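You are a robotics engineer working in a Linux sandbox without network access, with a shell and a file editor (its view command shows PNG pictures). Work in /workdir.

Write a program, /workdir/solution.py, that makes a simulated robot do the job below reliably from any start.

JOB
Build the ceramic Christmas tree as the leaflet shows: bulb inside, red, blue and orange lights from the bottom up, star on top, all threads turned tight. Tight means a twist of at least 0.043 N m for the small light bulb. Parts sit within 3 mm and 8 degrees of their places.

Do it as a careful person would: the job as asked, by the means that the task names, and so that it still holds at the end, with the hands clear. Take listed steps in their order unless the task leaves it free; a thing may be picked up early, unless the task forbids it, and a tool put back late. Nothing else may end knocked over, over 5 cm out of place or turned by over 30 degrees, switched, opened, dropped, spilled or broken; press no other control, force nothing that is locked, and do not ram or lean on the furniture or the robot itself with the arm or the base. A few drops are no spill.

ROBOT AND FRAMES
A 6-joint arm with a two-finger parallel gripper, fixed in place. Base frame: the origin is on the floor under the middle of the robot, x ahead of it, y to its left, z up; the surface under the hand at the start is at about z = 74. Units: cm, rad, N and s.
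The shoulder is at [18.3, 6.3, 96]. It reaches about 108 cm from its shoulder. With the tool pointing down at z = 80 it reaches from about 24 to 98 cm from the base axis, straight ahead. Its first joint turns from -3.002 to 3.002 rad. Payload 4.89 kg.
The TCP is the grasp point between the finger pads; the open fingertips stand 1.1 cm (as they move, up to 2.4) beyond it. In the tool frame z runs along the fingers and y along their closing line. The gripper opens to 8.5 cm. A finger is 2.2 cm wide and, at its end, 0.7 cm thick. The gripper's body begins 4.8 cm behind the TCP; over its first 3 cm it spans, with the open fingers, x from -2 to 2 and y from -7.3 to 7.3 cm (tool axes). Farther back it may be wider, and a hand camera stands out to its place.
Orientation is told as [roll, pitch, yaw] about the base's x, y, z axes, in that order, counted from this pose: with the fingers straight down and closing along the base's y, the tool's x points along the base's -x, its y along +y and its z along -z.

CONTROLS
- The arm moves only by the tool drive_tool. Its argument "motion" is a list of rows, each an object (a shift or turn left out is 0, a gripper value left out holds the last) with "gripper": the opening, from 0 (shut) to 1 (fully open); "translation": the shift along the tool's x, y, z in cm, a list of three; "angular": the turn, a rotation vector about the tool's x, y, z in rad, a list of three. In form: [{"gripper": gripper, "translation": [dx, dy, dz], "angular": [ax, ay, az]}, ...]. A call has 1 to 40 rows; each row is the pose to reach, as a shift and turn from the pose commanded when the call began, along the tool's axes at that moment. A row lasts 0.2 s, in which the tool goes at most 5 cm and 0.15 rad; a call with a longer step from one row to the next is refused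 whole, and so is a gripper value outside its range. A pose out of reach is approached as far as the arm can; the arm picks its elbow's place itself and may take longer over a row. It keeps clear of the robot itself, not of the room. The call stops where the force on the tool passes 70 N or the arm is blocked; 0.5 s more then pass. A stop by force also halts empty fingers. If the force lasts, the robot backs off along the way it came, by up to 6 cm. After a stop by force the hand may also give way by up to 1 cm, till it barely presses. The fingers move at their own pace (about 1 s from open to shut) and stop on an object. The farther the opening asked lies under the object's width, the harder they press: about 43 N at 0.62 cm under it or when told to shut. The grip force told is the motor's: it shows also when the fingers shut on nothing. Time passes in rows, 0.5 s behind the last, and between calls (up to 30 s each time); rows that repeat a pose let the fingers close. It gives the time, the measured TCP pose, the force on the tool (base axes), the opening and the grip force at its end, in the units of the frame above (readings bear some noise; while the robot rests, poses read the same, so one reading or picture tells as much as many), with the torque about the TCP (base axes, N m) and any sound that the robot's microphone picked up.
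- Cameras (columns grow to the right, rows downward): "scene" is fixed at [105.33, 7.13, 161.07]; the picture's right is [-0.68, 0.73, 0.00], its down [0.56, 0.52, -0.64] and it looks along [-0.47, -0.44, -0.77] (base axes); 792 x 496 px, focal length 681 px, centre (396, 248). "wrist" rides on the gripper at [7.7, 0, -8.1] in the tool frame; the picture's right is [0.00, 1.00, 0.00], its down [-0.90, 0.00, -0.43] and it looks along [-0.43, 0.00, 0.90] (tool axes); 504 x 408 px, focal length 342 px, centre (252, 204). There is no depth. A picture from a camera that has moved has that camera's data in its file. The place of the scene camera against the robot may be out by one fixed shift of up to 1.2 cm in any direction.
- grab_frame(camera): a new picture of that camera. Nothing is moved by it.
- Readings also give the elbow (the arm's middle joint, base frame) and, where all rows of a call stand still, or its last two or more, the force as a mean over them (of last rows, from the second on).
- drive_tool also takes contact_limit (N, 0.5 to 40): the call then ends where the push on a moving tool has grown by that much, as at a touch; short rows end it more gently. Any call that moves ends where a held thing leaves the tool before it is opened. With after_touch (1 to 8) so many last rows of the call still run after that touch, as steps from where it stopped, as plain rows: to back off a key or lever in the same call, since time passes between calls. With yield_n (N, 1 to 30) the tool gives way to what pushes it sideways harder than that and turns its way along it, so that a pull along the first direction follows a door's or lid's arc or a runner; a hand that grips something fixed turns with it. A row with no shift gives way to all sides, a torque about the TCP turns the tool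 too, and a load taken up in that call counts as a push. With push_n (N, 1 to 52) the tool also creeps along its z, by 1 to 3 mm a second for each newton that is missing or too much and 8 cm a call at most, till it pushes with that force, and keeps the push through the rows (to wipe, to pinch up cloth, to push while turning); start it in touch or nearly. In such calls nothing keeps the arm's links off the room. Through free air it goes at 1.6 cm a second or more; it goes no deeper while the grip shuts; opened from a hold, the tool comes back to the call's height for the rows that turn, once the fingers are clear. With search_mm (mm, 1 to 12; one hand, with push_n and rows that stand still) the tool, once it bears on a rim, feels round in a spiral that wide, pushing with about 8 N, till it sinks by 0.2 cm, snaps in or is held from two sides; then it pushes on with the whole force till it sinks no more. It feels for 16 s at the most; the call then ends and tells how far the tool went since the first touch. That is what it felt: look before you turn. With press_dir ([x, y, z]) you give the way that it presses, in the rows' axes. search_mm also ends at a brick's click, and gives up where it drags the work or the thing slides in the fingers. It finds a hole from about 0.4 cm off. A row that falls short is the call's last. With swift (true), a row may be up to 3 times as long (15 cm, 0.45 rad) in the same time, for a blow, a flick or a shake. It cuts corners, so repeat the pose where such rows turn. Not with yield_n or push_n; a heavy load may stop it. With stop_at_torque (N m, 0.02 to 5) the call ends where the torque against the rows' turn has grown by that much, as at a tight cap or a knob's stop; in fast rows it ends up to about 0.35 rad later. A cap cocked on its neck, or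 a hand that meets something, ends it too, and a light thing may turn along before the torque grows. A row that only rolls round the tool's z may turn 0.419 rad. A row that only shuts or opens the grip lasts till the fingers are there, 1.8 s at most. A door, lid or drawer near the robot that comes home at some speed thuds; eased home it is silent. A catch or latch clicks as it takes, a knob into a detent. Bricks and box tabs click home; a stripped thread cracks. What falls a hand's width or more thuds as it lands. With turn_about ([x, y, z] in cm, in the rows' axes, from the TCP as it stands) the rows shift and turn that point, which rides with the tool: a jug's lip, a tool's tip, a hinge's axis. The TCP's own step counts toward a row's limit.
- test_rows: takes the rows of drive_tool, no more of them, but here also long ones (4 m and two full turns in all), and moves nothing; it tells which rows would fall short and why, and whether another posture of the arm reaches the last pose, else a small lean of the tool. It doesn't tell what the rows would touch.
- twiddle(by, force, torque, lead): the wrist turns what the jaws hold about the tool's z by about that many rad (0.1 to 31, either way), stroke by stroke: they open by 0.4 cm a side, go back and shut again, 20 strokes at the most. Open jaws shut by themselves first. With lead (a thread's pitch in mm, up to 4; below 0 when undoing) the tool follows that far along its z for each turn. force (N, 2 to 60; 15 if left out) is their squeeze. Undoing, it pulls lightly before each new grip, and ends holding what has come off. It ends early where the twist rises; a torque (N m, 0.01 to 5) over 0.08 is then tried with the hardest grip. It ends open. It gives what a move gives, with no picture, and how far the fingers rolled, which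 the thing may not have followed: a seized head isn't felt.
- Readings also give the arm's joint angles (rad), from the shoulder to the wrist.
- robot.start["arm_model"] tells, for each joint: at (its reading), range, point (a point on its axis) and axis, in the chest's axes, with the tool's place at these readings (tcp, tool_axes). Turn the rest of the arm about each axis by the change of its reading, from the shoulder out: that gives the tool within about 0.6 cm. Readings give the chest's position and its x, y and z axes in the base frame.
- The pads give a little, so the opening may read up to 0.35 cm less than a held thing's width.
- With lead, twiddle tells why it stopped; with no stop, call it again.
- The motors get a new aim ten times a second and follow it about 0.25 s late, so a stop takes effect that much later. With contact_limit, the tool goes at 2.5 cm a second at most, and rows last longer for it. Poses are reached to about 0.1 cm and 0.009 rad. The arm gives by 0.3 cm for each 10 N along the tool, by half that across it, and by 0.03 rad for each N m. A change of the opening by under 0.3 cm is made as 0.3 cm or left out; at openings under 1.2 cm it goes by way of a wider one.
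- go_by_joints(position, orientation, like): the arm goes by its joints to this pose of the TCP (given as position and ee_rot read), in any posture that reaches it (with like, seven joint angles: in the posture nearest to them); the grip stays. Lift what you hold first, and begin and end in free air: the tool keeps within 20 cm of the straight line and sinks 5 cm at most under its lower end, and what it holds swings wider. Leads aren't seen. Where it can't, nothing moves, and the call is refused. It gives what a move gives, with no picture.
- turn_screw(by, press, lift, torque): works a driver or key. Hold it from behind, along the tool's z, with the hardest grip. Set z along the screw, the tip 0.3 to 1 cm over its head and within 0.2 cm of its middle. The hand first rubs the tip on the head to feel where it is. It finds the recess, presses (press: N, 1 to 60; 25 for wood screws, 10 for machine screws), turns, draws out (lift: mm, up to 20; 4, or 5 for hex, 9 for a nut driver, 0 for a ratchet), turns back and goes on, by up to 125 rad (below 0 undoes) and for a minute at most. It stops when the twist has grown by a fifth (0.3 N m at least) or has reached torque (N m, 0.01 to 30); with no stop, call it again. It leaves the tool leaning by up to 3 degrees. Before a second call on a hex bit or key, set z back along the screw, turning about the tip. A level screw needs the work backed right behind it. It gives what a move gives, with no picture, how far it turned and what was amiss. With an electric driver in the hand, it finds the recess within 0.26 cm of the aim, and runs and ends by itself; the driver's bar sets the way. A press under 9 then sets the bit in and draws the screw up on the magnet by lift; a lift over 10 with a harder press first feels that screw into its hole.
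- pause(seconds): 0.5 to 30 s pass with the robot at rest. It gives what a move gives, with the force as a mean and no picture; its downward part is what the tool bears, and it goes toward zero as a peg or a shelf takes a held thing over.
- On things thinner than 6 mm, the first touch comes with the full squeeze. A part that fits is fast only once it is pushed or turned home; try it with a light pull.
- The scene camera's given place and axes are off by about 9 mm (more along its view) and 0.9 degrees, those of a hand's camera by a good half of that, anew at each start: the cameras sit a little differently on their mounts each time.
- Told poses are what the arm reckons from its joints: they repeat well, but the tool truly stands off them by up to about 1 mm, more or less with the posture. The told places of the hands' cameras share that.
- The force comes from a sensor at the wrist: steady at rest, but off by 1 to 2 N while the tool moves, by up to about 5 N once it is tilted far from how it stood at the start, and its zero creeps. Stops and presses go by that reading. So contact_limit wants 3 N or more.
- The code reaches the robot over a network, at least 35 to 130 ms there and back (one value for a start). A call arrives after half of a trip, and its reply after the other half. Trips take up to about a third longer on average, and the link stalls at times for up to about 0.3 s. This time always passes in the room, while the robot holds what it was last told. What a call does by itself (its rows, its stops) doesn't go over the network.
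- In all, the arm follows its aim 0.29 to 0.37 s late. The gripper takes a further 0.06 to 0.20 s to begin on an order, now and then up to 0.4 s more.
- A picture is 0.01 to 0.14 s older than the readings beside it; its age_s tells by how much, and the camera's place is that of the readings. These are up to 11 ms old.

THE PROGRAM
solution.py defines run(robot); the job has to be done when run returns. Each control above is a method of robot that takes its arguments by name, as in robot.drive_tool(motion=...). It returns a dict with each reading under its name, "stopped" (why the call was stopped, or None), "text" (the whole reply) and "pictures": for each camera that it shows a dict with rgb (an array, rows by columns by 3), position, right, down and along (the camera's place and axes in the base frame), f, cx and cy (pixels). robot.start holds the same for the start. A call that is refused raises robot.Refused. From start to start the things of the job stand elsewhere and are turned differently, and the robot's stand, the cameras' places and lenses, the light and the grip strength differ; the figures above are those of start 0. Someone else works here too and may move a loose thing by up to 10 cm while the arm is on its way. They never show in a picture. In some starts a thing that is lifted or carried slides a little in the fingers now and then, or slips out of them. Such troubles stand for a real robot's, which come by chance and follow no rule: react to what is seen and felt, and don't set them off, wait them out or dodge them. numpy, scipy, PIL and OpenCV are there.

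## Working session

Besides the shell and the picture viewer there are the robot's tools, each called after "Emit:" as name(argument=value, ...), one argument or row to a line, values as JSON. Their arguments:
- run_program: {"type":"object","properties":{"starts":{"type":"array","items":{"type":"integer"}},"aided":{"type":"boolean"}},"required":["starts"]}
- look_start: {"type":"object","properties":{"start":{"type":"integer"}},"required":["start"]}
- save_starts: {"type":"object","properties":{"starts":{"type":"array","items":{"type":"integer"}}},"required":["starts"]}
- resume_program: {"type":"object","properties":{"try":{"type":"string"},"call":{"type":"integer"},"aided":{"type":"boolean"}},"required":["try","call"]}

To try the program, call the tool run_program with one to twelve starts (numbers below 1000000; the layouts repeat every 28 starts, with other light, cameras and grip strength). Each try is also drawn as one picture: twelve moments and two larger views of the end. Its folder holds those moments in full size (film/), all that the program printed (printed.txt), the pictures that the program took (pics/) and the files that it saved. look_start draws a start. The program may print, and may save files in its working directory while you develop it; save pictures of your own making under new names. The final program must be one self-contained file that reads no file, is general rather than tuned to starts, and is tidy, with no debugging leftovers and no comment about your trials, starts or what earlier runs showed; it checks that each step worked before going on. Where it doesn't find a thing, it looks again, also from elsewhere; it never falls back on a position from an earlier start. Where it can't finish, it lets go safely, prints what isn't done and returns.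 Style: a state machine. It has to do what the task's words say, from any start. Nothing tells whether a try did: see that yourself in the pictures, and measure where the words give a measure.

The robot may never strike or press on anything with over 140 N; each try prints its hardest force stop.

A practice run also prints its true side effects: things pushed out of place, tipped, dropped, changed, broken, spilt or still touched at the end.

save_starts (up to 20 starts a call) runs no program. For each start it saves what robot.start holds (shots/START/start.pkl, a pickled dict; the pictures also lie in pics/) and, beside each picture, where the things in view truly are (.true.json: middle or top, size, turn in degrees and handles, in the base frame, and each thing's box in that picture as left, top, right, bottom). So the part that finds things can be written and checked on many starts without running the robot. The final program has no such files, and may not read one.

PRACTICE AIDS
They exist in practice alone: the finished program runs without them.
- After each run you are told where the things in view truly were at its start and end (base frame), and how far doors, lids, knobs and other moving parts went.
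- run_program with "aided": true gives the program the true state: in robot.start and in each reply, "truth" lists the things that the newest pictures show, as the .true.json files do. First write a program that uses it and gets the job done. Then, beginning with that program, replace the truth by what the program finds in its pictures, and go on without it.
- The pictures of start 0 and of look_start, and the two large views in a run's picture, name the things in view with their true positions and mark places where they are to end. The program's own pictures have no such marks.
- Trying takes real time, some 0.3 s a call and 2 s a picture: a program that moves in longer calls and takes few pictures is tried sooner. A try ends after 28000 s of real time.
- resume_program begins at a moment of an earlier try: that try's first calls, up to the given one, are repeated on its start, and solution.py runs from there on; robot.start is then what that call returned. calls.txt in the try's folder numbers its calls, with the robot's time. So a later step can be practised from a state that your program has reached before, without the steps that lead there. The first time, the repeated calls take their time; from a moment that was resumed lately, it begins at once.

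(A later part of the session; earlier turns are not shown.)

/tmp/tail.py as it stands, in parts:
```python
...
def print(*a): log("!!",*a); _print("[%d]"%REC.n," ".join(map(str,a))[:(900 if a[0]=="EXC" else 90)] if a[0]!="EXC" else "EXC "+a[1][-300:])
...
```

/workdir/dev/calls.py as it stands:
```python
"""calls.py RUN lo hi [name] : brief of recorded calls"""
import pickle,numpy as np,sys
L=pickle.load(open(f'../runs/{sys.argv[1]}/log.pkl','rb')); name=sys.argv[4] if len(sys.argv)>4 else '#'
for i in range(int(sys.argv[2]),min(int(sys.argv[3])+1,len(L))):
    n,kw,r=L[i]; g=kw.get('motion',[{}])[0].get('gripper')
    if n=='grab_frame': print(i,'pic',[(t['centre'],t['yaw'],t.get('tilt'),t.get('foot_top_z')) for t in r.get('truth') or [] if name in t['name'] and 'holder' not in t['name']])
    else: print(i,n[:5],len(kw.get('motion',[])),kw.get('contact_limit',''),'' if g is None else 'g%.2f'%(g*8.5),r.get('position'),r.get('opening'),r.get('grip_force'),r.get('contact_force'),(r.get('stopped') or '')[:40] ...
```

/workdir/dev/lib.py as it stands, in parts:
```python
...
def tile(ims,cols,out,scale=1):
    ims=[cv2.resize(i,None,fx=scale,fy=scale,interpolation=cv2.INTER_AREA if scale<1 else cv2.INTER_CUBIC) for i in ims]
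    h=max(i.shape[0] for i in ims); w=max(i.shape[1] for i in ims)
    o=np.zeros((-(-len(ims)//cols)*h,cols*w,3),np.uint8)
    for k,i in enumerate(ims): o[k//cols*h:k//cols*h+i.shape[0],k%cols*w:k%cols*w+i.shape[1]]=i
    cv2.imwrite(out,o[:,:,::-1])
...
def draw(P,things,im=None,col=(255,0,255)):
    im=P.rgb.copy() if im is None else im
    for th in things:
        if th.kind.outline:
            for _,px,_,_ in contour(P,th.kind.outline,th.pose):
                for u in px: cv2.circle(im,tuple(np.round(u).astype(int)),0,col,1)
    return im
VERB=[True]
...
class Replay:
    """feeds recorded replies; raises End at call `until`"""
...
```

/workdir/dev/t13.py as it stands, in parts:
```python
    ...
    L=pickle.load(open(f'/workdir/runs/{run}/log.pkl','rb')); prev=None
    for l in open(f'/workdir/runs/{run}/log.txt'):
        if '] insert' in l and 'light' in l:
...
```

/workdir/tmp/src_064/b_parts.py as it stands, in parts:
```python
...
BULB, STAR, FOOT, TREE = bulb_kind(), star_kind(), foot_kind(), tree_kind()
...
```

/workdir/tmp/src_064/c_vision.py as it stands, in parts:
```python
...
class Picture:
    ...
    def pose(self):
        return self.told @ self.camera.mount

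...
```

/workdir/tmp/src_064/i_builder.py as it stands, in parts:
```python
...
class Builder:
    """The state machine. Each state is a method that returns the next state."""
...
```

Emit:
run_program(
  starts=[344,338,346,356,362,364,372,392,400,339,340,341],
)

```text
start 344: the program ran to its end; ended at 1249 s after 564 calls; force stops 0; side effects: none; picture: runs/065_start344/film.png
truly, at the start (base frame, cm): ceramic tree foot middle [70.3, -49.0, 76.8], turned 173.0 degrees; ceramic tree middle [99.6, -48.1, 83.9], turned 38.0 degrees; red peg light middle [53.3, -47.0, 75.9], turned -169.0 degrees; red peg light middle [56.8, -62.4, 75.9], turned -75.0 degrees; red peg light middle [67.3, -64.5, 75.9], turned 27.0 degrees; red peg light middle [34.0, -52.4, 74.6], turned -2.0 degrees; blue peg light middle [77.2, -32.3, 75.9], turned 64.0 degrees; blue peg light middle [47.8, -31.4, 74.6], turned 16.0 degrees; blue peg light middle [55.8, -52.1, 75.9], turned 88.0 degrees; blue peg light middle [78.8, -38.2, 75.9], turned -34.0 degrees; orange peg light middle [63.4, -34.3, 75.9], turned -157.0 degrees; orange peg light middle [53.5, -28.8, 75.9], turned -140.0 degrees; orange peg light middle [68.9, -33.3, 75.9], turned -178.0 degrees; orange peg light middle [61.3, -27.5, 75.9], turned -123.0 degrees; tree star middle [47.2, -61.8, 78.1], turned -178.0 degrees; small light bulb middle [35.6, -30.2, 75.1], turned 130.0 degrees
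truly, at the end (base frame, cm): ceramic tree foot middle [65.3, -44.4, 76.8], turned 168.0 degrees; ceramic tree middle [65.2, -44.5, 87.5], turned -29.0 degrees; red peg light middle [69.3, -37.2, 81.9], turned 105.0 degrees; red peg light middle [61.2, -51.8, 81.9], turned 42.0 degrees; red peg light middle [58.0, -40.4, 81.9], turned 53.0 degrees; red peg light middle [72.5, -48.5, 81.9], turned 165.0 degrees; blue peg light middle [64.5, -50.7, 86.9], turned -178.0 degrees; blue peg light middle [71.5, -45.2, 86.9], turned 70.0 degrees; blue peg light middle [66.0, -38.2, 86.9], turned 13.0 degrees; blue peg light middle [59.0, -43.7, 86.9], turned -7.0 degrees; orange peg light middle [66.5, -48.7, 91.5], turned -17.0 degrees; orange peg light middle [61.0, -45.6, 91.5], turned -80.0 degrees; orange peg light middle [69.5, -43.3, 91.5], turned 86.0 degrees; orange peg light middle [64.1, -40.2, 91.5], turned -164.0 degrees; tree star middle [65.2, -44.5, 99.6], turned 150.0 degrees; peg light holder middle [40.0, -43.1, 75.0], turned -178.0 degrees
[145] place_tree: the tree is not where it was
[564] The tree is built.
cpu 111 calls 564

start 338: the program ran to its end; ended at 1139 s after 521 calls; force stops 0; side effects: none; picture: runs/065_start338/film.png
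truly, at the start (base frame, cm): ceramic tree foot middle [67.4, -51.9, 76.8], turned 24.0 degrees; ceramic tree middle [94.4, -48.7, 83.9], turned 167.0 degrees; red peg light middle [55.8, -36.0, 75.9], turned -8.0 degrees; red peg light middle [63.6, -34.9, 75.9], turned 44.0 degrees; red peg light middle [47.0, -51.0, 76.7], turned -146.0 degrees; red peg light middle [36.3, -29.9, 75.9], turned -142.0 degrees; blue peg light middle [29.4, -57.0, 75.9], turned -166.0 degrees; blue peg light middle [56.8, -65.1, 75.9], turned -16.0 degrees; blue peg light middle [80.6, -47.5, 75.9], turned 61.0 degrees; blue peg light middle [28.1, -45.9, 75.9], turned 169.0 degrees; orange peg light middle [44.9, -60.5, 75.9], turned 113.0 degrees; orange peg light middle [25.3, -40.0, 75.9], turned -27.0 degrees; orange peg light middle [30.0, -27.3, 75.9], turned 107.0 degrees; orange peg light middle [61.9, -27.2, 75.9], turned -148.0 degrees; tree star middle [51.2, -60.1, 78.1], turned -176.0 degrees; small light bulb middle [47.4, -29.4, 75.1], turned 145.0 degrees
truly, at the end (base frame, cm): ceramic tree foot middle [62.4, -50.5, 76.8], turned 20.0 degrees; ceramic tree middle [62.3, -50.5, 87.5], turned 150.0 degrees; red peg light middle [66.4, -43.3, 81.9], turned -82.0 degrees; red peg light middle [55.1, -46.4, 81.9], turned 58.0 degrees; red peg light middle [69.5, -54.7, 81.9], turned -81.0 degrees; red peg light middle [58.2, -57.7, 81.9], turned 8.0 degrees; blue peg light middle [56.0, -49.7, 86.9], turned -39.0 degrees; blue peg light middle [68.5, -51.3, 86.9], turned -147.0 degrees; blue peg light middle [61.5, -56.7, 86.9], turned -86.0 degrees; blue peg light middle [63.2, -44.3, 86.9], turned -131.0 degrees; orange peg light middle [58.1, -51.7, 91.5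], turned -176.0 degrees; orange peg light middle [61.2, -46.2, 91.5], turned 55.0 degrees; orange peg light middle [63.5, -54.7, 91.5], turned -2.0 degrees; orange peg light middle [66.5, -49.3, 91.5], turned 81.0 degrees; tree star middle [62.3, -50.5, 99.6], turned 145.0 degrees; star holder middle [51.2, -60.1, 75.0], turned -176.0 degrees
[521] The tree is built.
cpu 80 calls 521

start 346: the program ran to its end; ended at 1194 s after 540 calls; force stops 0; side effects: none; picture: runs/065_start346/film.png
truly, at the start (base frame, cm): ceramic tree foot middle [64.4, -59.1, 76.8], turned -86.0 degrees; ceramic tree middle [88.1, -56.3, 83.9], turned -3.0 degrees; red peg light middle [20.4, -38.3, 75.9], turned -147.0 degrees; red peg light middle [19.1, -57.3, 75.9], turned -27.0 degrees; red peg light middle [25.4, -78.6, 75.9], turned 34.0 degrees; red peg light middle [53.2, -52.6, 75.9], turned 122.0 degrees; blue peg light middle [42.1, -54.3, 76.7], turned 127.0 degrees; blue peg light middle [41.5, -90.4, 75.9], turned -140.0 degrees; blue peg light middle [15.2, -51.5, 75.9], turned -134.0 degrees; blue peg light middle [49.5, -53.8, 75.9], turned 17.0 degrees; orange peg light middle [17.2, -63.1, 75.9], turned -100.0 degrees; orange peg light middle [59.4, -45.4, 75.9], turned 93.0 degrees; orange peg light middle [20.9, -62.1, 75.9], turned -39.0 degrees; orange peg light middle [51.9, -45.8, 75.9], turned -96.0 degrees; tree star middle [38.9, -68.6, 78.1], turned -155.0 degrees; small light bulb middle [29.3, -84.4, 75.1], turned 80.0 degrees
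truly, at the end (base frame, cm): ceramic tree foot middle [62.2, -53.4, 76.8], turned -87.0 degrees; ceramic tree middle [62.4, -53.4, 87.5], turned -30.0 degrees; red peg light middle [58.1, -60.6, 81.9], turned 48.0 degrees; red peg light middle [66.6, -46.2, 81.9], turned -56.0 degrees; red peg light middle [55.1, -49.2, 81.9], turned 95.0 degrees; red peg light middle [69.6, -57.6, 81.9], turned -49.0 degrees; blue peg light middle [61.5, -59.7, 86.9], turned -93.0 degrees; blue peg light middle [56.1, -52.5, 86.9], turned -80.0 degrees; blue peg light middle [63.2, -47.2, 86.9], turned -130.0 degrees; blue peg light middle [68.7, -54.2, 86.9], turned -137.0 degrees; orange peg light middle [58.1, -54.6, 91.5], turned 5.0 degrees; orange peg light middle [63.5, -57.7, 91.5], turned -91.0 degrees; orange peg light middle [61.2, -49.1, 91.5], turned -25.0 degrees; orange peg light middle [66.7, -52.3, 91.5], turned 155.0 degrees; tree star middle [62.4, -53.4, 99.6], turned -30.0 degrees; star holder middle [38.9, -68.6, 75.0], turned -155.0 degrees
[540] The tree is built.
cpu 78 calls 540

start 356: the program ran to its end; ended at 1159 s after 552 calls; force stops 0; side effects: none; picture: runs/065_start356/film.png
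truly, at the start (base frame, cm): ceramic tree foot middle [65.2, -60.9, 76.8], turned -173.0 degrees; ceramic tree middle [87.1, -53.7, 83.9], turned 168.0 degrees; red peg light middle [54.3, -58.6, 75.9], turned -18.0 degrees; red peg light middle [52.4, -63.8, 75.9], turned 30.0 degrees; red peg light middle [49.0, -74.5, 75.9], turned -41.0 degrees; red peg light middle [20.9, -62.8, 75.9], turned -58.0 degrees; blue peg light middle [20.9, -51.5, 75.9], turned 2.0 degrees; blue peg light middle [50.1, -57.7, 75.9], turned -11.0 degrees; blue peg light middle [51.9, -46.9, 75.9], turned -62.0 degrees; blue peg light middle [60.2, -45.3, 75.9], turned 162.0 degrees; orange peg light middle [38.3, -61.4, 76.6], turned 87.0 degrees; orange peg light middle [62.1, -74.6, 75.9], turned -52.0 degrees; orange peg light middle [45.3, -43.0, 75.9], turned 131.0 degrees; orange peg light middle [28.6, -78.8, 75.9], turned -90.0 degrees; tree star middle [42.3, -68.0, 78.1], turned 152.0 degrees; small light bulb middle [19.9, -39.7, 75.1], turned -58.0 degrees
truly, at the end (base frame, cm): ceramic tree foot middle [62.3, -52.6, 76.8], turned -173.0 degrees; ceramic tree middle [62.3, -52.7, 87.5], turned 150.0 degrees; red peg light middle [55.1, -48.5, 81.9], turned 39.0 degrees; red peg light middle [58.1, -59.9, 81.9], turned 86.0 degrees; red peg light middle [66.5, -45.5, 81.9], turned -66.0 degrees; blue peg light middle [56.0, -51.9, 86.9], turned 98.0 degrees; blue peg light middle [63.2, -46.5, 86.9], turned -63.0 degrees; blue peg light middle [61.5, -58.9, 86.9], turned 64.0 degrees; blue peg light middle [68.5, -53.6, 86.9], turned -24.0 degrees; orange peg light middle [63.4, -57.0, 91.5], turned -108.0 degrees; orange peg light middle [66.5, -51.6, 91.5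], turned -140.0 degrees; orange peg light middle [61.2, -48.5, 91.5], turned 113.0 degrees; orange peg light middle [58.0, -53.8, 91.5], turned 4.0 degrees; tree star middle [62.3, -52.7, 99.6], turned 150.0 degrees; peg light holder middle [36.4, -53.5, 75.0], turned 178.0 degrees; star holder middle [42.3, -68.0, 75.0], turned 152.0 degrees
[552] The tree is built.
cpu 85 calls 552

start 362: the program ran to its end; ended at 1101 s after 500 calls; force stops 0; side effects: none; picture: runs/065_start362/film.png
truly, at the start (base frame, cm): ceramic tree foot middle [77.6, -45.7, 76.8], turned -87.0 degrees; ceramic tree middle [102.5, -46.0, 83.9], turned 123.0 degrees; red peg light middle [29.1, -38.3, 75.9], turned 177.0 degrees; red peg light middle [70.2, -57.8, 75.9], turned 176.0 degrees; red peg light middle [41.7, -64.7, 75.9], turned -88.0 degrees; red peg light middle [71.6, -26.8, 75.9], turned -159.0 degrees; blue peg light middle [64.0, -45.5, 75.9], turned -129.0 degrees; blue peg light middle [51.1, -60.1, 75.9], turned 132.0 degrees; blue peg light middle [79.7, -30.6, 75.9], turned -124.0 degrees; blue peg light middle [67.3, -36.4, 75.9], turned 118.0 degrees; orange peg light middle [51.7, -52.6, 75.9], turned -120.0 degrees; orange peg light middle [59.4, -42.8, 75.9], turned -60.0 degrees; orange peg light middle [53.0, -40.3, 76.8], turned -165.0 degrees; orange peg light middle [80.3, -61.7, 75.9], turned -8.0 degrees; tree star middle [58.5, -59.4, 78.1], turned 153.0 degrees; small light bulb middle [58.1, -28.4, 75.1], turned 147.0 degrees
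truly, at the end (base frame, cm): ceramic tree foot middle [71.7, -42.5, 76.8], turned -93.0 degrees; ceramic tree middle [71.7, -42.4, 87.5], turned 76.0 degrees; red peg light middle [73.7, -34.4, 81.9], turned -163.0 degrees; red peg light middle [63.6, -40.4, 81.9], turned -143.0 degrees; red peg light middle [79.7, -44.4, 81.9], turned 149.0 degrees; red peg light middle [69.6, -50.5, 81.9], turned -50.0 degrees; blue peg light middle [72.6, -48.6, 86.9], turned 81.0 degrees; blue peg light middle [70.8, -36.2, 86.9], turned 117.0 degrees; blue peg light middle [65.5, -43.3, 86.9], turned -49.0 degrees; blue peg light middle [77.9, -41.5, 86.9], turned 1.0 degrees; orange peg light middle [67.9, -44.7, 91.5], turned -34.0 degrees; orange peg light middle [73.9, -46.2, 91.5], turned 82.0 degrees; orange peg light middle [75.5, -40.1, 91.5], turned 2.0 degrees; orange peg light middle [69.4, -38.6, 91.5], turned -35.0 degrees; tree star middle [71.7, -42.4, 99.6], turned 165.0 degrees; star holder middle [58.5, -59.4, 75.0], turned 153.0 degrees
[500] The tree is built.
cpu 68 calls 500

start 364: the program ran to its end; ended at 1466 s after 663 calls; force stops 0; side effects: none; picture: runs/065_start364/film.png
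truly, at the start (base frame, cm): ceramic tree foot middle [69.6, -47.3, 76.8], turned -9.0 degrees; ceramic tree middle [96.2, -47.3, 83.9], turned -98.0 degrees; red peg light middle [56.9, -44.7, 75.9], turned 164.0 degrees; red peg light middle [36.2, -28.6, 75.9], turned -101.0 degrees; red peg light middle [60.5, -36.3, 75.9], turned -114.0 degrees; red peg light middle [30.1, -35.2, 75.9], turned 123.0 degrees; blue peg light middle [22.7, -54.2, 75.9], turned -46.0 degrees; blue peg light middle [30.3, -41.9, 74.6], turned 94.0 degrees; blue peg light middle [73.4, -34.0, 75.9], turned -81.0 degrees; blue peg light middle [55.7, -38.1, 75.9], turned -120.0 degrees; orange peg light middle [57.8, -55.0, 75.9], turned -64.0 degrees; orange peg light middle [29.0, -54.2, 75.9], turned -81.0 degrees; orange peg light middle [59.8, -66.5, 75.9], turned 69.0 degrees; orange peg light middle [47.8, -64.8, 75.9], turned 112.0 degrees; tree star middle [50.9, -56.9, 78.1], turned 167.0 degrees; small light bulb middle [35.6, -66.9, 75.1], turned -138.0 degrees
truly, at the end (base frame, cm): ceramic tree foot middle [63.7, -51.0, 76.8], turned -16.0 degrees; ceramic tree middle [63.8, -51.1, 87.5], turned -120.0 degrees; red peg light middle [71.0, -55.2, 81.9], turned 6.0 degrees; red peg light middle [59.7, -58.4, 81.9], turned 60.0 degrees; red peg light middle [56.6, -47.0, 81.9], turned -100.0 degrees; red peg light middle [67.9, -44.0, 81.9], turned 105.0 degrees; blue peg light middle [63.0, -57.4, 86.9], turned -143.0 degrees; blue peg light middle [70.0, -51.9, 86.9], turned -4.0 degrees; blue peg light middle [57.6, -50.4, 86.9], turned -55.0 degrees; blue peg light middle [64.6, -44.9, 86.9], turned -172.0 degrees; orange peg light middle [65.1, -55.3,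 91.5], turned -178.0 degrees; orange peg light middle [59.5, -52.3, 91.5], turned 69.0 degrees; orange peg light middle [62.7, -46.9, 91.5], turned 50.0 degrees; orange peg light middle [68.0, -49.9, 91.5], turned 15.0 degrees; tree star middle [63.8, -51.1, 99.6], turned 150.0 degrees; star holder middle [50.9, -56.9, 75.0], turned 167.0 degrees
[73] move_foot: the foot is not where it was
[573] fit_star: the star is not where it was
[663] The tree is built.
cpu 120 calls 663

start 372: the program ran to its end; ended at 1252 s after 570 calls; force stops 0; side effects: none; picture: runs/065_start372/film.png
truly, at the start (base frame, cm): ceramic tree foot middle [70.3, -49.0, 76.8], turned 173.0 degrees; ceramic tree middle [99.6, -48.1, 83.9], turned 38.0 degrees; red peg light middle [53.3, -47.0, 75.9], turned -169.0 degrees; red peg light middle [56.8, -62.4, 75.9], turned -75.0 degrees; red peg light middle [67.3, -64.5, 75.9], turned 27.0 degrees; red peg light middle [34.0, -52.4, 74.6], turned -2.0 degrees; blue peg light middle [77.2, -32.3, 75.9], turned 64.0 degrees; blue peg light middle [47.8, -31.4, 74.6], turned 16.0 degrees; blue peg light middle [55.8, -52.1, 75.9], turned 88.0 degrees; blue peg light middle [78.8, -38.2, 75.9], turned -34.0 degrees; orange peg light middle [63.4, -34.3, 75.9], turned -157.0 degrees; orange peg light middle [53.5, -28.8, 75.9], turned -140.0 degrees; orange peg light middle [68.9, -33.3, 75.9], turned -178.0 degrees; orange peg light middle [61.3, -27.5, 75.9], turned -123.0 degrees; tree star middle [47.2, -61.8, 78.1], turned -178.0 degrees; small light bulb middle [35.6, -30.2, 75.1], turned 130.0 degrees
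truly, at the end (base frame, cm): ceramic tree foot middle [70.8, -43.5, 76.8], turned 165.0 degrees; ceramic tree middle [70.9, -43.6, 87.5], turned -12.0 degrees; red peg light middle [72.6, -35.5, 81.9], turned 146.0 degrees; red peg light middle [62.7, -41.9, 81.9], turned 71.0 degrees; red peg light middle [79.0, -45.3, 81.9], turned -175.0 degrees; blue peg light middle [64.6, -44.8, 86.9], turned 152.0 degrees; blue peg light middle [77.0, -42.5, 86.9], turned 59.0 degrees; blue peg light middle [69.8, -37.4, 86.9], turned 64.0 degrees; blue peg light middle [72.0, -49.8, 86.9], turned 55.0 degrees; orange peg light middle [74.5, -41.2, 91.5], turned 103.0 degrees; orange peg light middle [67.2, -46.1, 91.5], turned -62.0 degrees; orange peg light middle [73.3, -47.2, 91.5], turned -39.0 degrees; orange peg light middle [68.4, -39.9, 91.5], turned -146.0 degrees; tree star middle [70.9, -43.6, 99.6], turned 168.0 degrees
[570] The tree is built.
cpu 91 calls 570

start 392: the program ran to its end; ended at 1287 s after 584 calls; force stops 0; side effects: none; picture: runs/065_start392/film.png
truly, at the start (base frame, cm): ceramic tree foot middle [69.6, -47.3, 76.8], turned -9.0 degrees; ceramic tree middle [96.2, -47.3, 83.9], turned -98.0 degrees; red peg light middle [56.9, -44.7, 75.9], turned 164.0 degrees; red peg light middle [36.2, -28.6, 75.9], turned -101.0 degrees; red peg light middle [60.5, -36.3, 75.9], turned -114.0 degrees; red peg light middle [30.1, -35.2, 75.9], turned 123.0 degrees; blue peg light middle [22.7, -54.2, 75.9], turned -46.0 degrees; blue peg light middle [30.3, -41.9, 74.6], turned 94.0 degrees; blue peg light middle [73.4, -34.0, 75.9], turned -81.0 degrees; blue peg light middle [55.7, -38.1, 75.9], turned -120.0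 degrees; orange peg light middle [57.8, -55.0, 75.9], turned -64.0 degrees; orange peg light middle [29.0, -54.2, 75.9], turned -81.0 degrees; orange peg light middle [59.8, -66.5, 75.9], turned 69.0 degrees; orange peg light middle [47.8, -64.8, 75.9], turned 112.0 degrees; tree star middle [50.9, -56.9, 78.1], turned 167.0 degrees; small light bulb middle [35.6, -66.9, 75.1], turned -138.0 degrees
truly, at the end (base frame, cm): ceramic tree middle [69.7, -44.1, 87.5], turned -105.0 degrees; red peg light middle [71.8, -36.0, 81.9], turned 93.0 degrees; red peg light middle [77.7, -46.2, 81.9], turned 125.0 degrees; red peg light middle [67.5, -52.2, 81.9], turned 5.0 degrees; red peg light middle [61.7, -41.9, 81.9], turned -150.0 degrees; blue peg light middle [63.5, -44.9, 86.9], turned 118.0 degrees; blue peg light middle [70.5, -50.3, 86.9], turned -126.0 degrees; blue peg light middle [76.0, -43.2, 86.9], turned 150.0 degrees; blue peg light middle [68.8, -37.8, 86.9], turned -157.0 degrees; orange peg light middle [71.9, -47.9, 91.5], turned 134.0 degrees; orange peg light middle [73.5, -41.9, 91.5], turned -84.0 degrees; orange peg light middle [67.5, -40.3, 91.5], turned 66.0 degrees; orange peg light middle [65.9, -46.3, 91.5], turned -150.0 degrees; tree star middle [69.7, -44.0, 99.6], turned 165.0 degrees; star holder middle [50.9, -56.9, 75.0], turned 167.0 degrees; peg light holder middle [41.5, -43.5, 75.0], turned -180.0 degrees
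[114] insert_bulb: the fingers did not close on the bulb
[584] The tree is built.
cpu 96 calls 584

start 400: the program ran to its end; ended at 1295 s after 578 calls; force stops 0; side effects: none; picture: runs/065_start400/film.png
truly, at the start (base frame, cm): ceramic tree foot middle [70.3, -49.0, 76.8], turned 173.0 degrees; ceramic tree middle [99.6, -48.1, 83.9], turned 38.0 degrees; red peg light middle [53.3, -47.0, 75.9], turned -169.0 degrees; red peg light middle [56.8, -62.4, 75.9], turned -75.0 degrees; red peg light middle [67.3, -64.5, 75.9], turned 27.0 degrees; red peg light middle [34.0, -52.4, 74.6], turned -2.0 degrees; blue peg light middle [77.2, -32.3, 75.9], turned 64.0 degrees; blue peg light middle [47.8, -31.4, 74.6], turned 16.0 degrees; blue peg light middle [55.8, -52.1, 75.9], turned 88.0 degrees; blue peg light middle [78.8, -38.2, 75.9], turned -34.0 degrees; orange peg light middle [63.4, -34.3, 75.9], turned -157.0 degrees; orange peg light middle [53.5, -28.8, 75.9], turned -140.0 degrees; orange peg light middle [68.9, -33.3, 75.9], turned -178.0 degrees; orange peg light middle [61.3, -27.5, 75.9], turned -123.0 degrees; tree star middle [47.2, -61.8, 78.1], turned -178.0 degrees; small light bulb middle [35.6, -30.2, 75.1], turned 130.0 degrees
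truly, at the end (base frame, cm): ceramic tree foot middle [67.3, -41.9, 76.8], turned 173.0 degrees; ceramic tree middle [67.3, -42.0, 87.5], turned 60.0 degrees; red peg light middle [71.5, -34.7, 81.9], turned 128.0 degrees; red peg light middle [60.2, -37.8, 81.9], turned -49.0 degrees; red peg light middle [63.1, -49.1, 81.9], turned 143.0 degrees; red peg light middle [74.5, -46.1, 81.9], turned 137.0 degrees; blue peg light middle [68.1, -35.8, 86.9], turned 57.0 degrees; blue peg light middle [73.5, -42.8, 86.9], turned 67.0 degrees; blue peg light middle [66.5, -48.2, 86.9], turned -134.0 degrees; blue peg light middle [61.1, -41.1, 86.9], turned 139.0 degrees; orange peg light middle [68.4, -46.2, 91.5], turned -5.0 degrees; orange peg light middle [66.2, -37.7, 91.5], turned -170.0 degrees; orange peg light middle [71.5, -40.9, 91.5], turned 54.0 degrees; orange peg light middle [63.1, -43.0, 91.5], turned -75.0 degrees; tree star middle [67.3, -41.9, 99.6], turned 150.0 degrees; peg light holder middle [40.1, -43.0, 75.0], turned -178.0 degrees
[578] The tree is built.
cpu 96 calls 578

start 339: the program ran to its end; ended at 1319 s after 580 calls; force stops 0; side effects: none; picture: runs/065_start339/film.png
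truly, at the start (base frame, cm): ceramic tree foot middle [67.1, -50.8, 76.8], turned 88.0 degrees; ceramic tree middle [95.7, -55.1, 83.9], turned 40.0 degrees; red peg light middle [56.9, -45.2, 75.9], turned -150.0 degrees; red peg light middle [36.6, -39.2, 75.9], turned 17.0 degrees; red peg light middle [54.5, -53.7, 75.9], turned -8.0 degrees; red peg light middle [36.4, -34.2, 75.9], turned -53.0 degrees; blue peg light middle [70.0, -37.2, 75.9], turned -168.0 degrees; blue peg light middle [46.8, -64.2, 75.9], turned -58.0 degrees; blue peg light middle [52.7, -40.6, 75.9], turned -172.0 degrees; blue peg light middle [20.8, -52.6, 75.9], turned -120.0 degrees; orange peg light middle [31.0, -35.0, 75.9], turned -33.0 degrees; orange peg light middle [52.5, -61.2, 75.9], turned 152.0 degrees; orange peg light middle [55.0, -71.7, 75.9], turned 133.0 degrees; orange peg light middle [42.0, -60.7, 75.9], turned -80.0 degrees; tree star middle [43.4, -72.4, 78.1], turned 176.0 degrees; small light bulb middle [62.3, -65.2, 75.1], turned 111.0 degrees
truly, at the end (base frame, cm): ceramic tree middle [70.0, -44.1, 87.5], turned -15.0 degrees; red peg light middle [72.1, -36.1, 81.9], turned 139.0 degrees; red peg light middle [67.8, -52.2, 81.9], turned 154.0 degrees; red peg light middle [77.9, -46.2, 81.9], turned -152.0 degrees; red peg light middle [61.9, -42.0, 81.9], turned -6.0 degrees; blue peg light middle [76.2, -43.3, 86.9], turned 43.0 degrees; blue peg light middle [69.1, -37.9, 86.9], turned -72.0 degrees; blue peg light middle [70.8, -50.3, 86.9], turned -17.0 degrees; blue peg light middle [63.7, -44.9, 86.9], turned -11.0 degrees; orange peg light middle [73.7, -41.8, 91.5], turned -116.0 degrees; orange peg light middle [72.1, -47.8, 91.5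], turned -20.0 degrees; orange peg light middle [67.7, -40.3, 91.5], turned 140.0 degrees; orange peg light middle [66.2, -46.3, 91.5], turned 17.0 degrees; tree star middle [69.9, -44.1, 99.6], turned 166.0 degrees
[109] insert_bulb: the fingers did not close on the bulb
[580] The tree is built.
cpu 106 calls 580

start 340: the program ran to its end; ended at 1206 s after 536 calls; force stops 0; side effects: none; picture: runs/065_start340/film.png
truly, at the start (base frame, cm): ceramic tree foot middle [67.8, -63.8, 76.8], turned 87.0 degrees; ceramic tree middle [94.1, -59.1, 83.9], turned 29.0 degrees; red peg light middle [45.7, -39.4, 75.9], turned 71.0 degrees; red peg light middle [48.9, -73.1, 75.9], turned -25.0 degrees; red peg light middle [53.9, -38.9, 75.9], turned -9.0 degrees; red peg light middle [51.9, -64.8, 75.9], turned -162.0 degrees; blue peg light middle [28.4, -78.4, 75.9], turned 12.0 degrees; blue peg light middle [35.3, -87.4, 75.9], turned 70.0 degrees; blue peg light middle [45.4, -70.5, 75.9], turned 138.0 degrees; blue peg light middle [56.5, -72.8, 75.9], turned 86.0 degrees; orange peg light middle [61.2, -50.9, 75.9], turned 68.0 degrees; orange peg light middle [69.7, -46.2, 75.9], turned -1.0 degrees; orange peg light middle [57.5, -37.2, 75.9], turned 77.0 degrees; orange peg light middle [30.7, -62.8, 75.9], turned 10.0 degrees; tree star middle [39.9, -67.8, 78.1], turned 180.0 degrees; small light bulb middle [52.5, -49.5, 75.1], turned -100.0 degrees
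truly, at the end (base frame, cm): ceramic tree foot middle [61.8, -55.1, 76.8], turned 94.0 degrees; ceramic tree middle [61.7, -55.0, 87.5], turned -31.0 degrees; red peg light middle [54.5, -50.8, 81.9], turned 98.0 degrees; red peg light middle [57.4, -62.1, 81.9], turned 103.0 degrees; red peg light middle [68.8, -59.2, 81.9], turned -163.0 degrees; red peg light middle [65.9, -47.9, 81.9], turned 111.0 degrees; blue peg light middle [67.9, -55.9, 86.9], turned -97.0 degrees; blue peg light middle [55.5, -54.1, 86.9], turned 97.0 degrees; blue peg light middle [60.8, -61.3, 86.9], turned 18.0 degrees; blue peg light middle [62.6, -48.8, 86.9], turned 56.0 degrees; orange peg light middle [65.9, -53.9, 91.5], turned -30.0 degrees; orange peg light middle [62.8, -59.2, 91.5], turned 158.0 degrees; orange peg light middle [57.4, -56.1, 91.5], turned 137.0 degrees; orange peg light middle [60.6, -50.7, 91.5], turned 25.0 degrees; tree star middle [61.7, -55.0, 99.6], turned 150.0 degrees; peg light holder middle [36.5, -53.5, 75.0], turned 180.0 degrees
[102] move_foot: the foot is not where it was
[536] The tree is built.
cpu 97 calls 536

start 341: the program ran to its end; ended at 1108 s after 498 calls; force stops 0; side effects: none; picture: runs/065_start341/film.png
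truly, at the start (base frame, cm): ceramic tree foot middle [64.3, -49.1, 76.8], turned 3.0 degrees; ceramic tree middle [87.4, -49.0, 83.9], turned -167.0 degrees; red peg light middle [23.7, -52.6, 75.9], turned -164.0 degrees; red peg light middle [43.9, -52.4, 75.9], turned 133.0 degrees; red peg light middle [53.5, -59.8, 75.9], turned -41.0 degrees; red peg light middle [59.6, -30.0, 75.9], turned -24.0 degrees; blue peg light middle [63.9, -35.9, 75.9], turned -179.0 degrees; blue peg light middle [63.6, -32.3, 75.9], turned -78.0 degrees; blue peg light middle [53.1, -55.9, 75.9], turned -158.0 degrees; blue peg light middle [53.3, -51.3, 75.9], turned -82.0 degrees; orange peg light middle [28.4, -44.6, 75.9], turned 24.0 degrees; orange peg light middle [69.2, -33.7, 75.9], turned 160.0 degrees; orange peg light middle [27.6, -51.1, 75.9], turned -128.0 degrees; orange peg light middle [29.0, -32.0, 75.9], turned -76.0 degrees; tree star middle [45.1, -58.5, 78.1], turned 166.0 degrees; small light bulb middle [37.4, -30.8, 75.1], turned -118.0 degrees
truly, at the end (base frame, cm): ceramic tree foot middle [62.2, -51.0, 76.8], turned -1.0 degrees; ceramic tree middle [62.3, -50.9, 87.5], turned 149.0 degrees; red peg light middle [66.6, -43.7, 81.9], turned -128.0 degrees; red peg light middle [69.3, -55.1, 81.9], turned -162.0 degrees; red peg light middle [58.0, -57.9, 81.9], turned 30.0 degrees; red peg light middle [55.1, -46.6, 81.9], turned -10.0 degrees; blue peg light middle [56.0, -50.0, 86.9], turned -142.0 degrees; blue peg light middle [63.2, -44.6, 86.9], turned -131.0 degrees; blue peg light middle [61.3, -57.0, 86.9], turned -8.0 degrees; blue peg light middle [68.4, -51.8, 86.9], turned 157.0 degrees; orange peg light middle [58.0, -51.9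, 91.5], turned 151.0 degrees; orange peg light middle [61.2, -46.6, 91.5], turned 119.0 degrees; orange peg light middle [66.5, -49.8, 91.5], turned -137.0 degrees; orange peg light middle [63.3, -55.1, 91.5], turned 141.0 degrees; tree star middle [62.2, -50.8, 99.6], turned 150.0 degrees; tree leaflet middle [72.5, -77.0, 87.3], turned -176.0 degrees
[498] The tree is built.
cpu 83 calls 498
```

```bash
cd /workdir/dev; cat > q43.py <<'E'
from lib import *
ims=[]
for run,n in (('065_start392',114),('065_start339',109)):
    r=Replay(run); b=Builder(r); VERB[0]=False
    og=b.hand.grasp; G=[]
    def g(thing,hold):
        if thing.kind is BULB:
            print(run,r.n,'grasp bulb',thing.spot,thing.pose.axis,'lean',hold.lean)
            G.append(thing)
            if len(G)==2: raise End
        return og(thing,hold)
    b.hand.grasp=g
    op=b.arm.picture; P=[]
    def p():
        x=op(); x.n=r.n; P.append(x); return x
    b.arm.picture=p
    try: b.run()
    except End: pass
    ims+=[draw(x,[G[0]]) for x in P if x.n<=n][-2:]+[draw(x,[G[0]]) for x in P][-2:]
tile(ims,4,'/tmp/a.png',0.75)
E
python q43.py; python calls.py 065_start392 108 115;  python calls.py 065_start339 103 110; grep " star \[" ../runs/06*/log.txt | grep askew | sed 's/..\/runs\///; s/\/log.txt//'
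```

```text
065_start392 103 grasp bulb [ 36.21 -66.45  75.07] [ 0.76  0.65 -0.  ] lean 0.85
insert_bulb: the fingers did not close on the bulb
065_start392 161 grasp bulb [ 34.67 -73.44  75.07] [ 0.65  0.76 -0.  ] lean -1.2566370614359172
065_start339 102 grasp bulb [ 62.41 -65.9   75.05] [ 0.36 -0.93 -0.  ] lean 1.5707963267948966
insert_bulb: the fingers did not close on the bulb
065_start339 156 grasp bulb [ 71.46 -62.62  75.05] [-0.13 -0.99 -0.  ] lean 1.8849555921538759
108 drive 3   [36.79, -65.97, 80.75] 3.25 0.2 [0.4, -0.1, 2.2] 
109 drive 3   [36.9, -65.88, 80.77] 3.25 0.1 [0.5, -0.4, 1.7] 
110 drive 3   [36.79, -65.85, 80.74] 3.25 0.1 [0.2, -0.4, 1.8] 
111 drive 3   [36.79, -65.95, 80.75] 3.25 0.0 [0.4, -0.3, 1.7] 
112 drive 12 5.0  [36.77, -65.86, 76.65] 3.25 0.1 [0.6, -0.5, 1.7] 
113 drive 2  g1.85 [36.77, -65.86, 76.65] 1.84 0.1 [0.4, -0.5, 1.7] 
114 drive 2  g1.45 [36.77, -65.86, 76.66] 1.44 0.1 [0.2, 0.0, 1.7] 
115 drive 2  g2.40 [36.77, -65.86, 76.65] 2.44 0.0 [0.4, -0.2, 1.6] 
103 drive 2  g2.80 [62.37, -64.85, 83.24] 2.75 0.0 [0.5, -1.3, 0.4] 
104 drive 8   [62.12, -65.16, 82.36] 2.75 0.0 [0.1, 0.3, 0.4] 
105 pic []
106 drive 4   [62.11, -65.15, 80.99] 2.75 0.0 [-0.4, 0.2, 0.6] 
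107 drive 12 5.0  [62.19, -65.25, 76.88] 2.75 0.0 [-0.2, 0.6, 0.8] 
108 drive 2  g1.85 [62.19, -65.25, 76.88] 1.89 0.1 [0.2, 0.6, 0.9] 
109 drive 2  g1.45 [62.19, -65.25, 76.88] 1.47 0.2 [0.0, 0.4, 0.8] 
110 drive 2  g2.40 [62.19, -65.25, 76.88] 2.37 0.0 [-0.1, 0.4, 1.0] 
060_start315:[459] star [-0.03 -0.01 -0.06] askew 0.008 tilt 0.015
061_start1018:[552] star [ 0.02  0.05 -0.01] askew 0.001 tilt 0.012
061_start1024:[599] star [ 0.   -0.04 -0.11] askew 0.011 tilt 0.020
061_start1061:[660] star [0.04 0.01 0.02] askew 0.005 tilt 0.008
061_start1085:[452] star [-0.03  0.02 -0.14] askew 0.005 tilt 0.003
061_start1121:[595] star [0.08 0.07 0.03] askew 0.002 tilt 0.013
061_start1140:[567] star [ 0.02  0.02 -0.03] askew 0.006 tilt 0.010
061_start1149:[572] star [-0.01 -0.   -0.14] askew 0.017 tilt 0.025
061_start1150:[470] star [ 0.03 -0.03 -0.05] askew 0.063 tilt 0.005
061_start1158:[536] star [ 0.05 -0.05 -0.1 ] askew 0.007 tilt 0.014
062_start325:[523] star [ 0.01 -0.01 -0.11] askew 0.006 tilt 0.014
063_start326:[501] star [ 0.04  0.01 -0.03] askew 0.001 tilt 0.005
063_start327:[452] star [-0.02 -0.03 -0.01] askew 0.005 tilt 0.007
063_start328:[631] star [ 0.01 -0.02 -0.07] askew 0.011 tilt 0.015
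063_start329:[463] star [-0.06 -0.01 -0.04] askew 0.003 tilt 0.015
063_start330:[445] star [-0.01  0.02  0.03] askew 0.019 tilt 0.022
063_start331:[579] star [-0.01 -0.03  0.  ] askew 0.010 tilt 0.024
063_start332:[499] star [0.01 0.06 0.01] askew 0.079 tilt 0.021
063_start333:[583] star [0.04 0.05 0.02] askew 0.003 tilt 0.009
063_start334:[524] star [-0.    0.   -0.05] askew 0.007 tilt 0.003
063_start335:[596] star [ 0.06 -0.04 -0.03] askew 0.008 tilt 0.006
063_start337:[617] star [ 0.02  0.05 -0.  ] askew 0.012 tilt 0.005
064_start336:[516] star [0.02 0.   0.05] askew 0.006 tilt 0.005
065_start338:[458] star [ 0.04 -0.06 -0.08] askew 0.232 tilt 0.007
065_start338:[489] star [ 0.02 -0.04 -0.1 ] askew 0.092 tilt 0.013
065_start338:[520] star [ 0.03 -0.01 -0.07] askew 0.086 tilt 0.007
065_start339:[579] star [-0.07 -0.01 -0.07] askew 0.003 tilt 0.016
065_start340:[535] star [-0.1  -0.01 -0.  ] askew 0.006 tilt 0.015
065_start341:[497] star [ 0.02 -0.01 -0.1 ] askew 0.012 tilt 0.011
065_start344:[563] star [-0.04 -0.02 -0.01] askew 0.003 tilt 0.011
065_start346:[539] star [ 0.1   0.   -0.11] askew 0.002 tilt 0.011
065_start356:[552] star [ 0.08 -0.   -0.01] askew 0.003 tilt 0.016
065_start362:[499] star [ 0.02  0.01 -0.08] askew 0.011 tilt 0.014
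065_start364:[663] star [-0.   -0.09 -0.01] askew 0.004 tilt 0.015
065_start372:[570] star [ 0.06 -0.03  0.03] askew 0.009 tilt 0.014
065_start392:[583] star [0.08 0.08 0.13] askew 0.006 tilt 0.006
065_start400:[577] star [ 0.02  0.03 -0.02] askew 0.005 tilt 0.003
```

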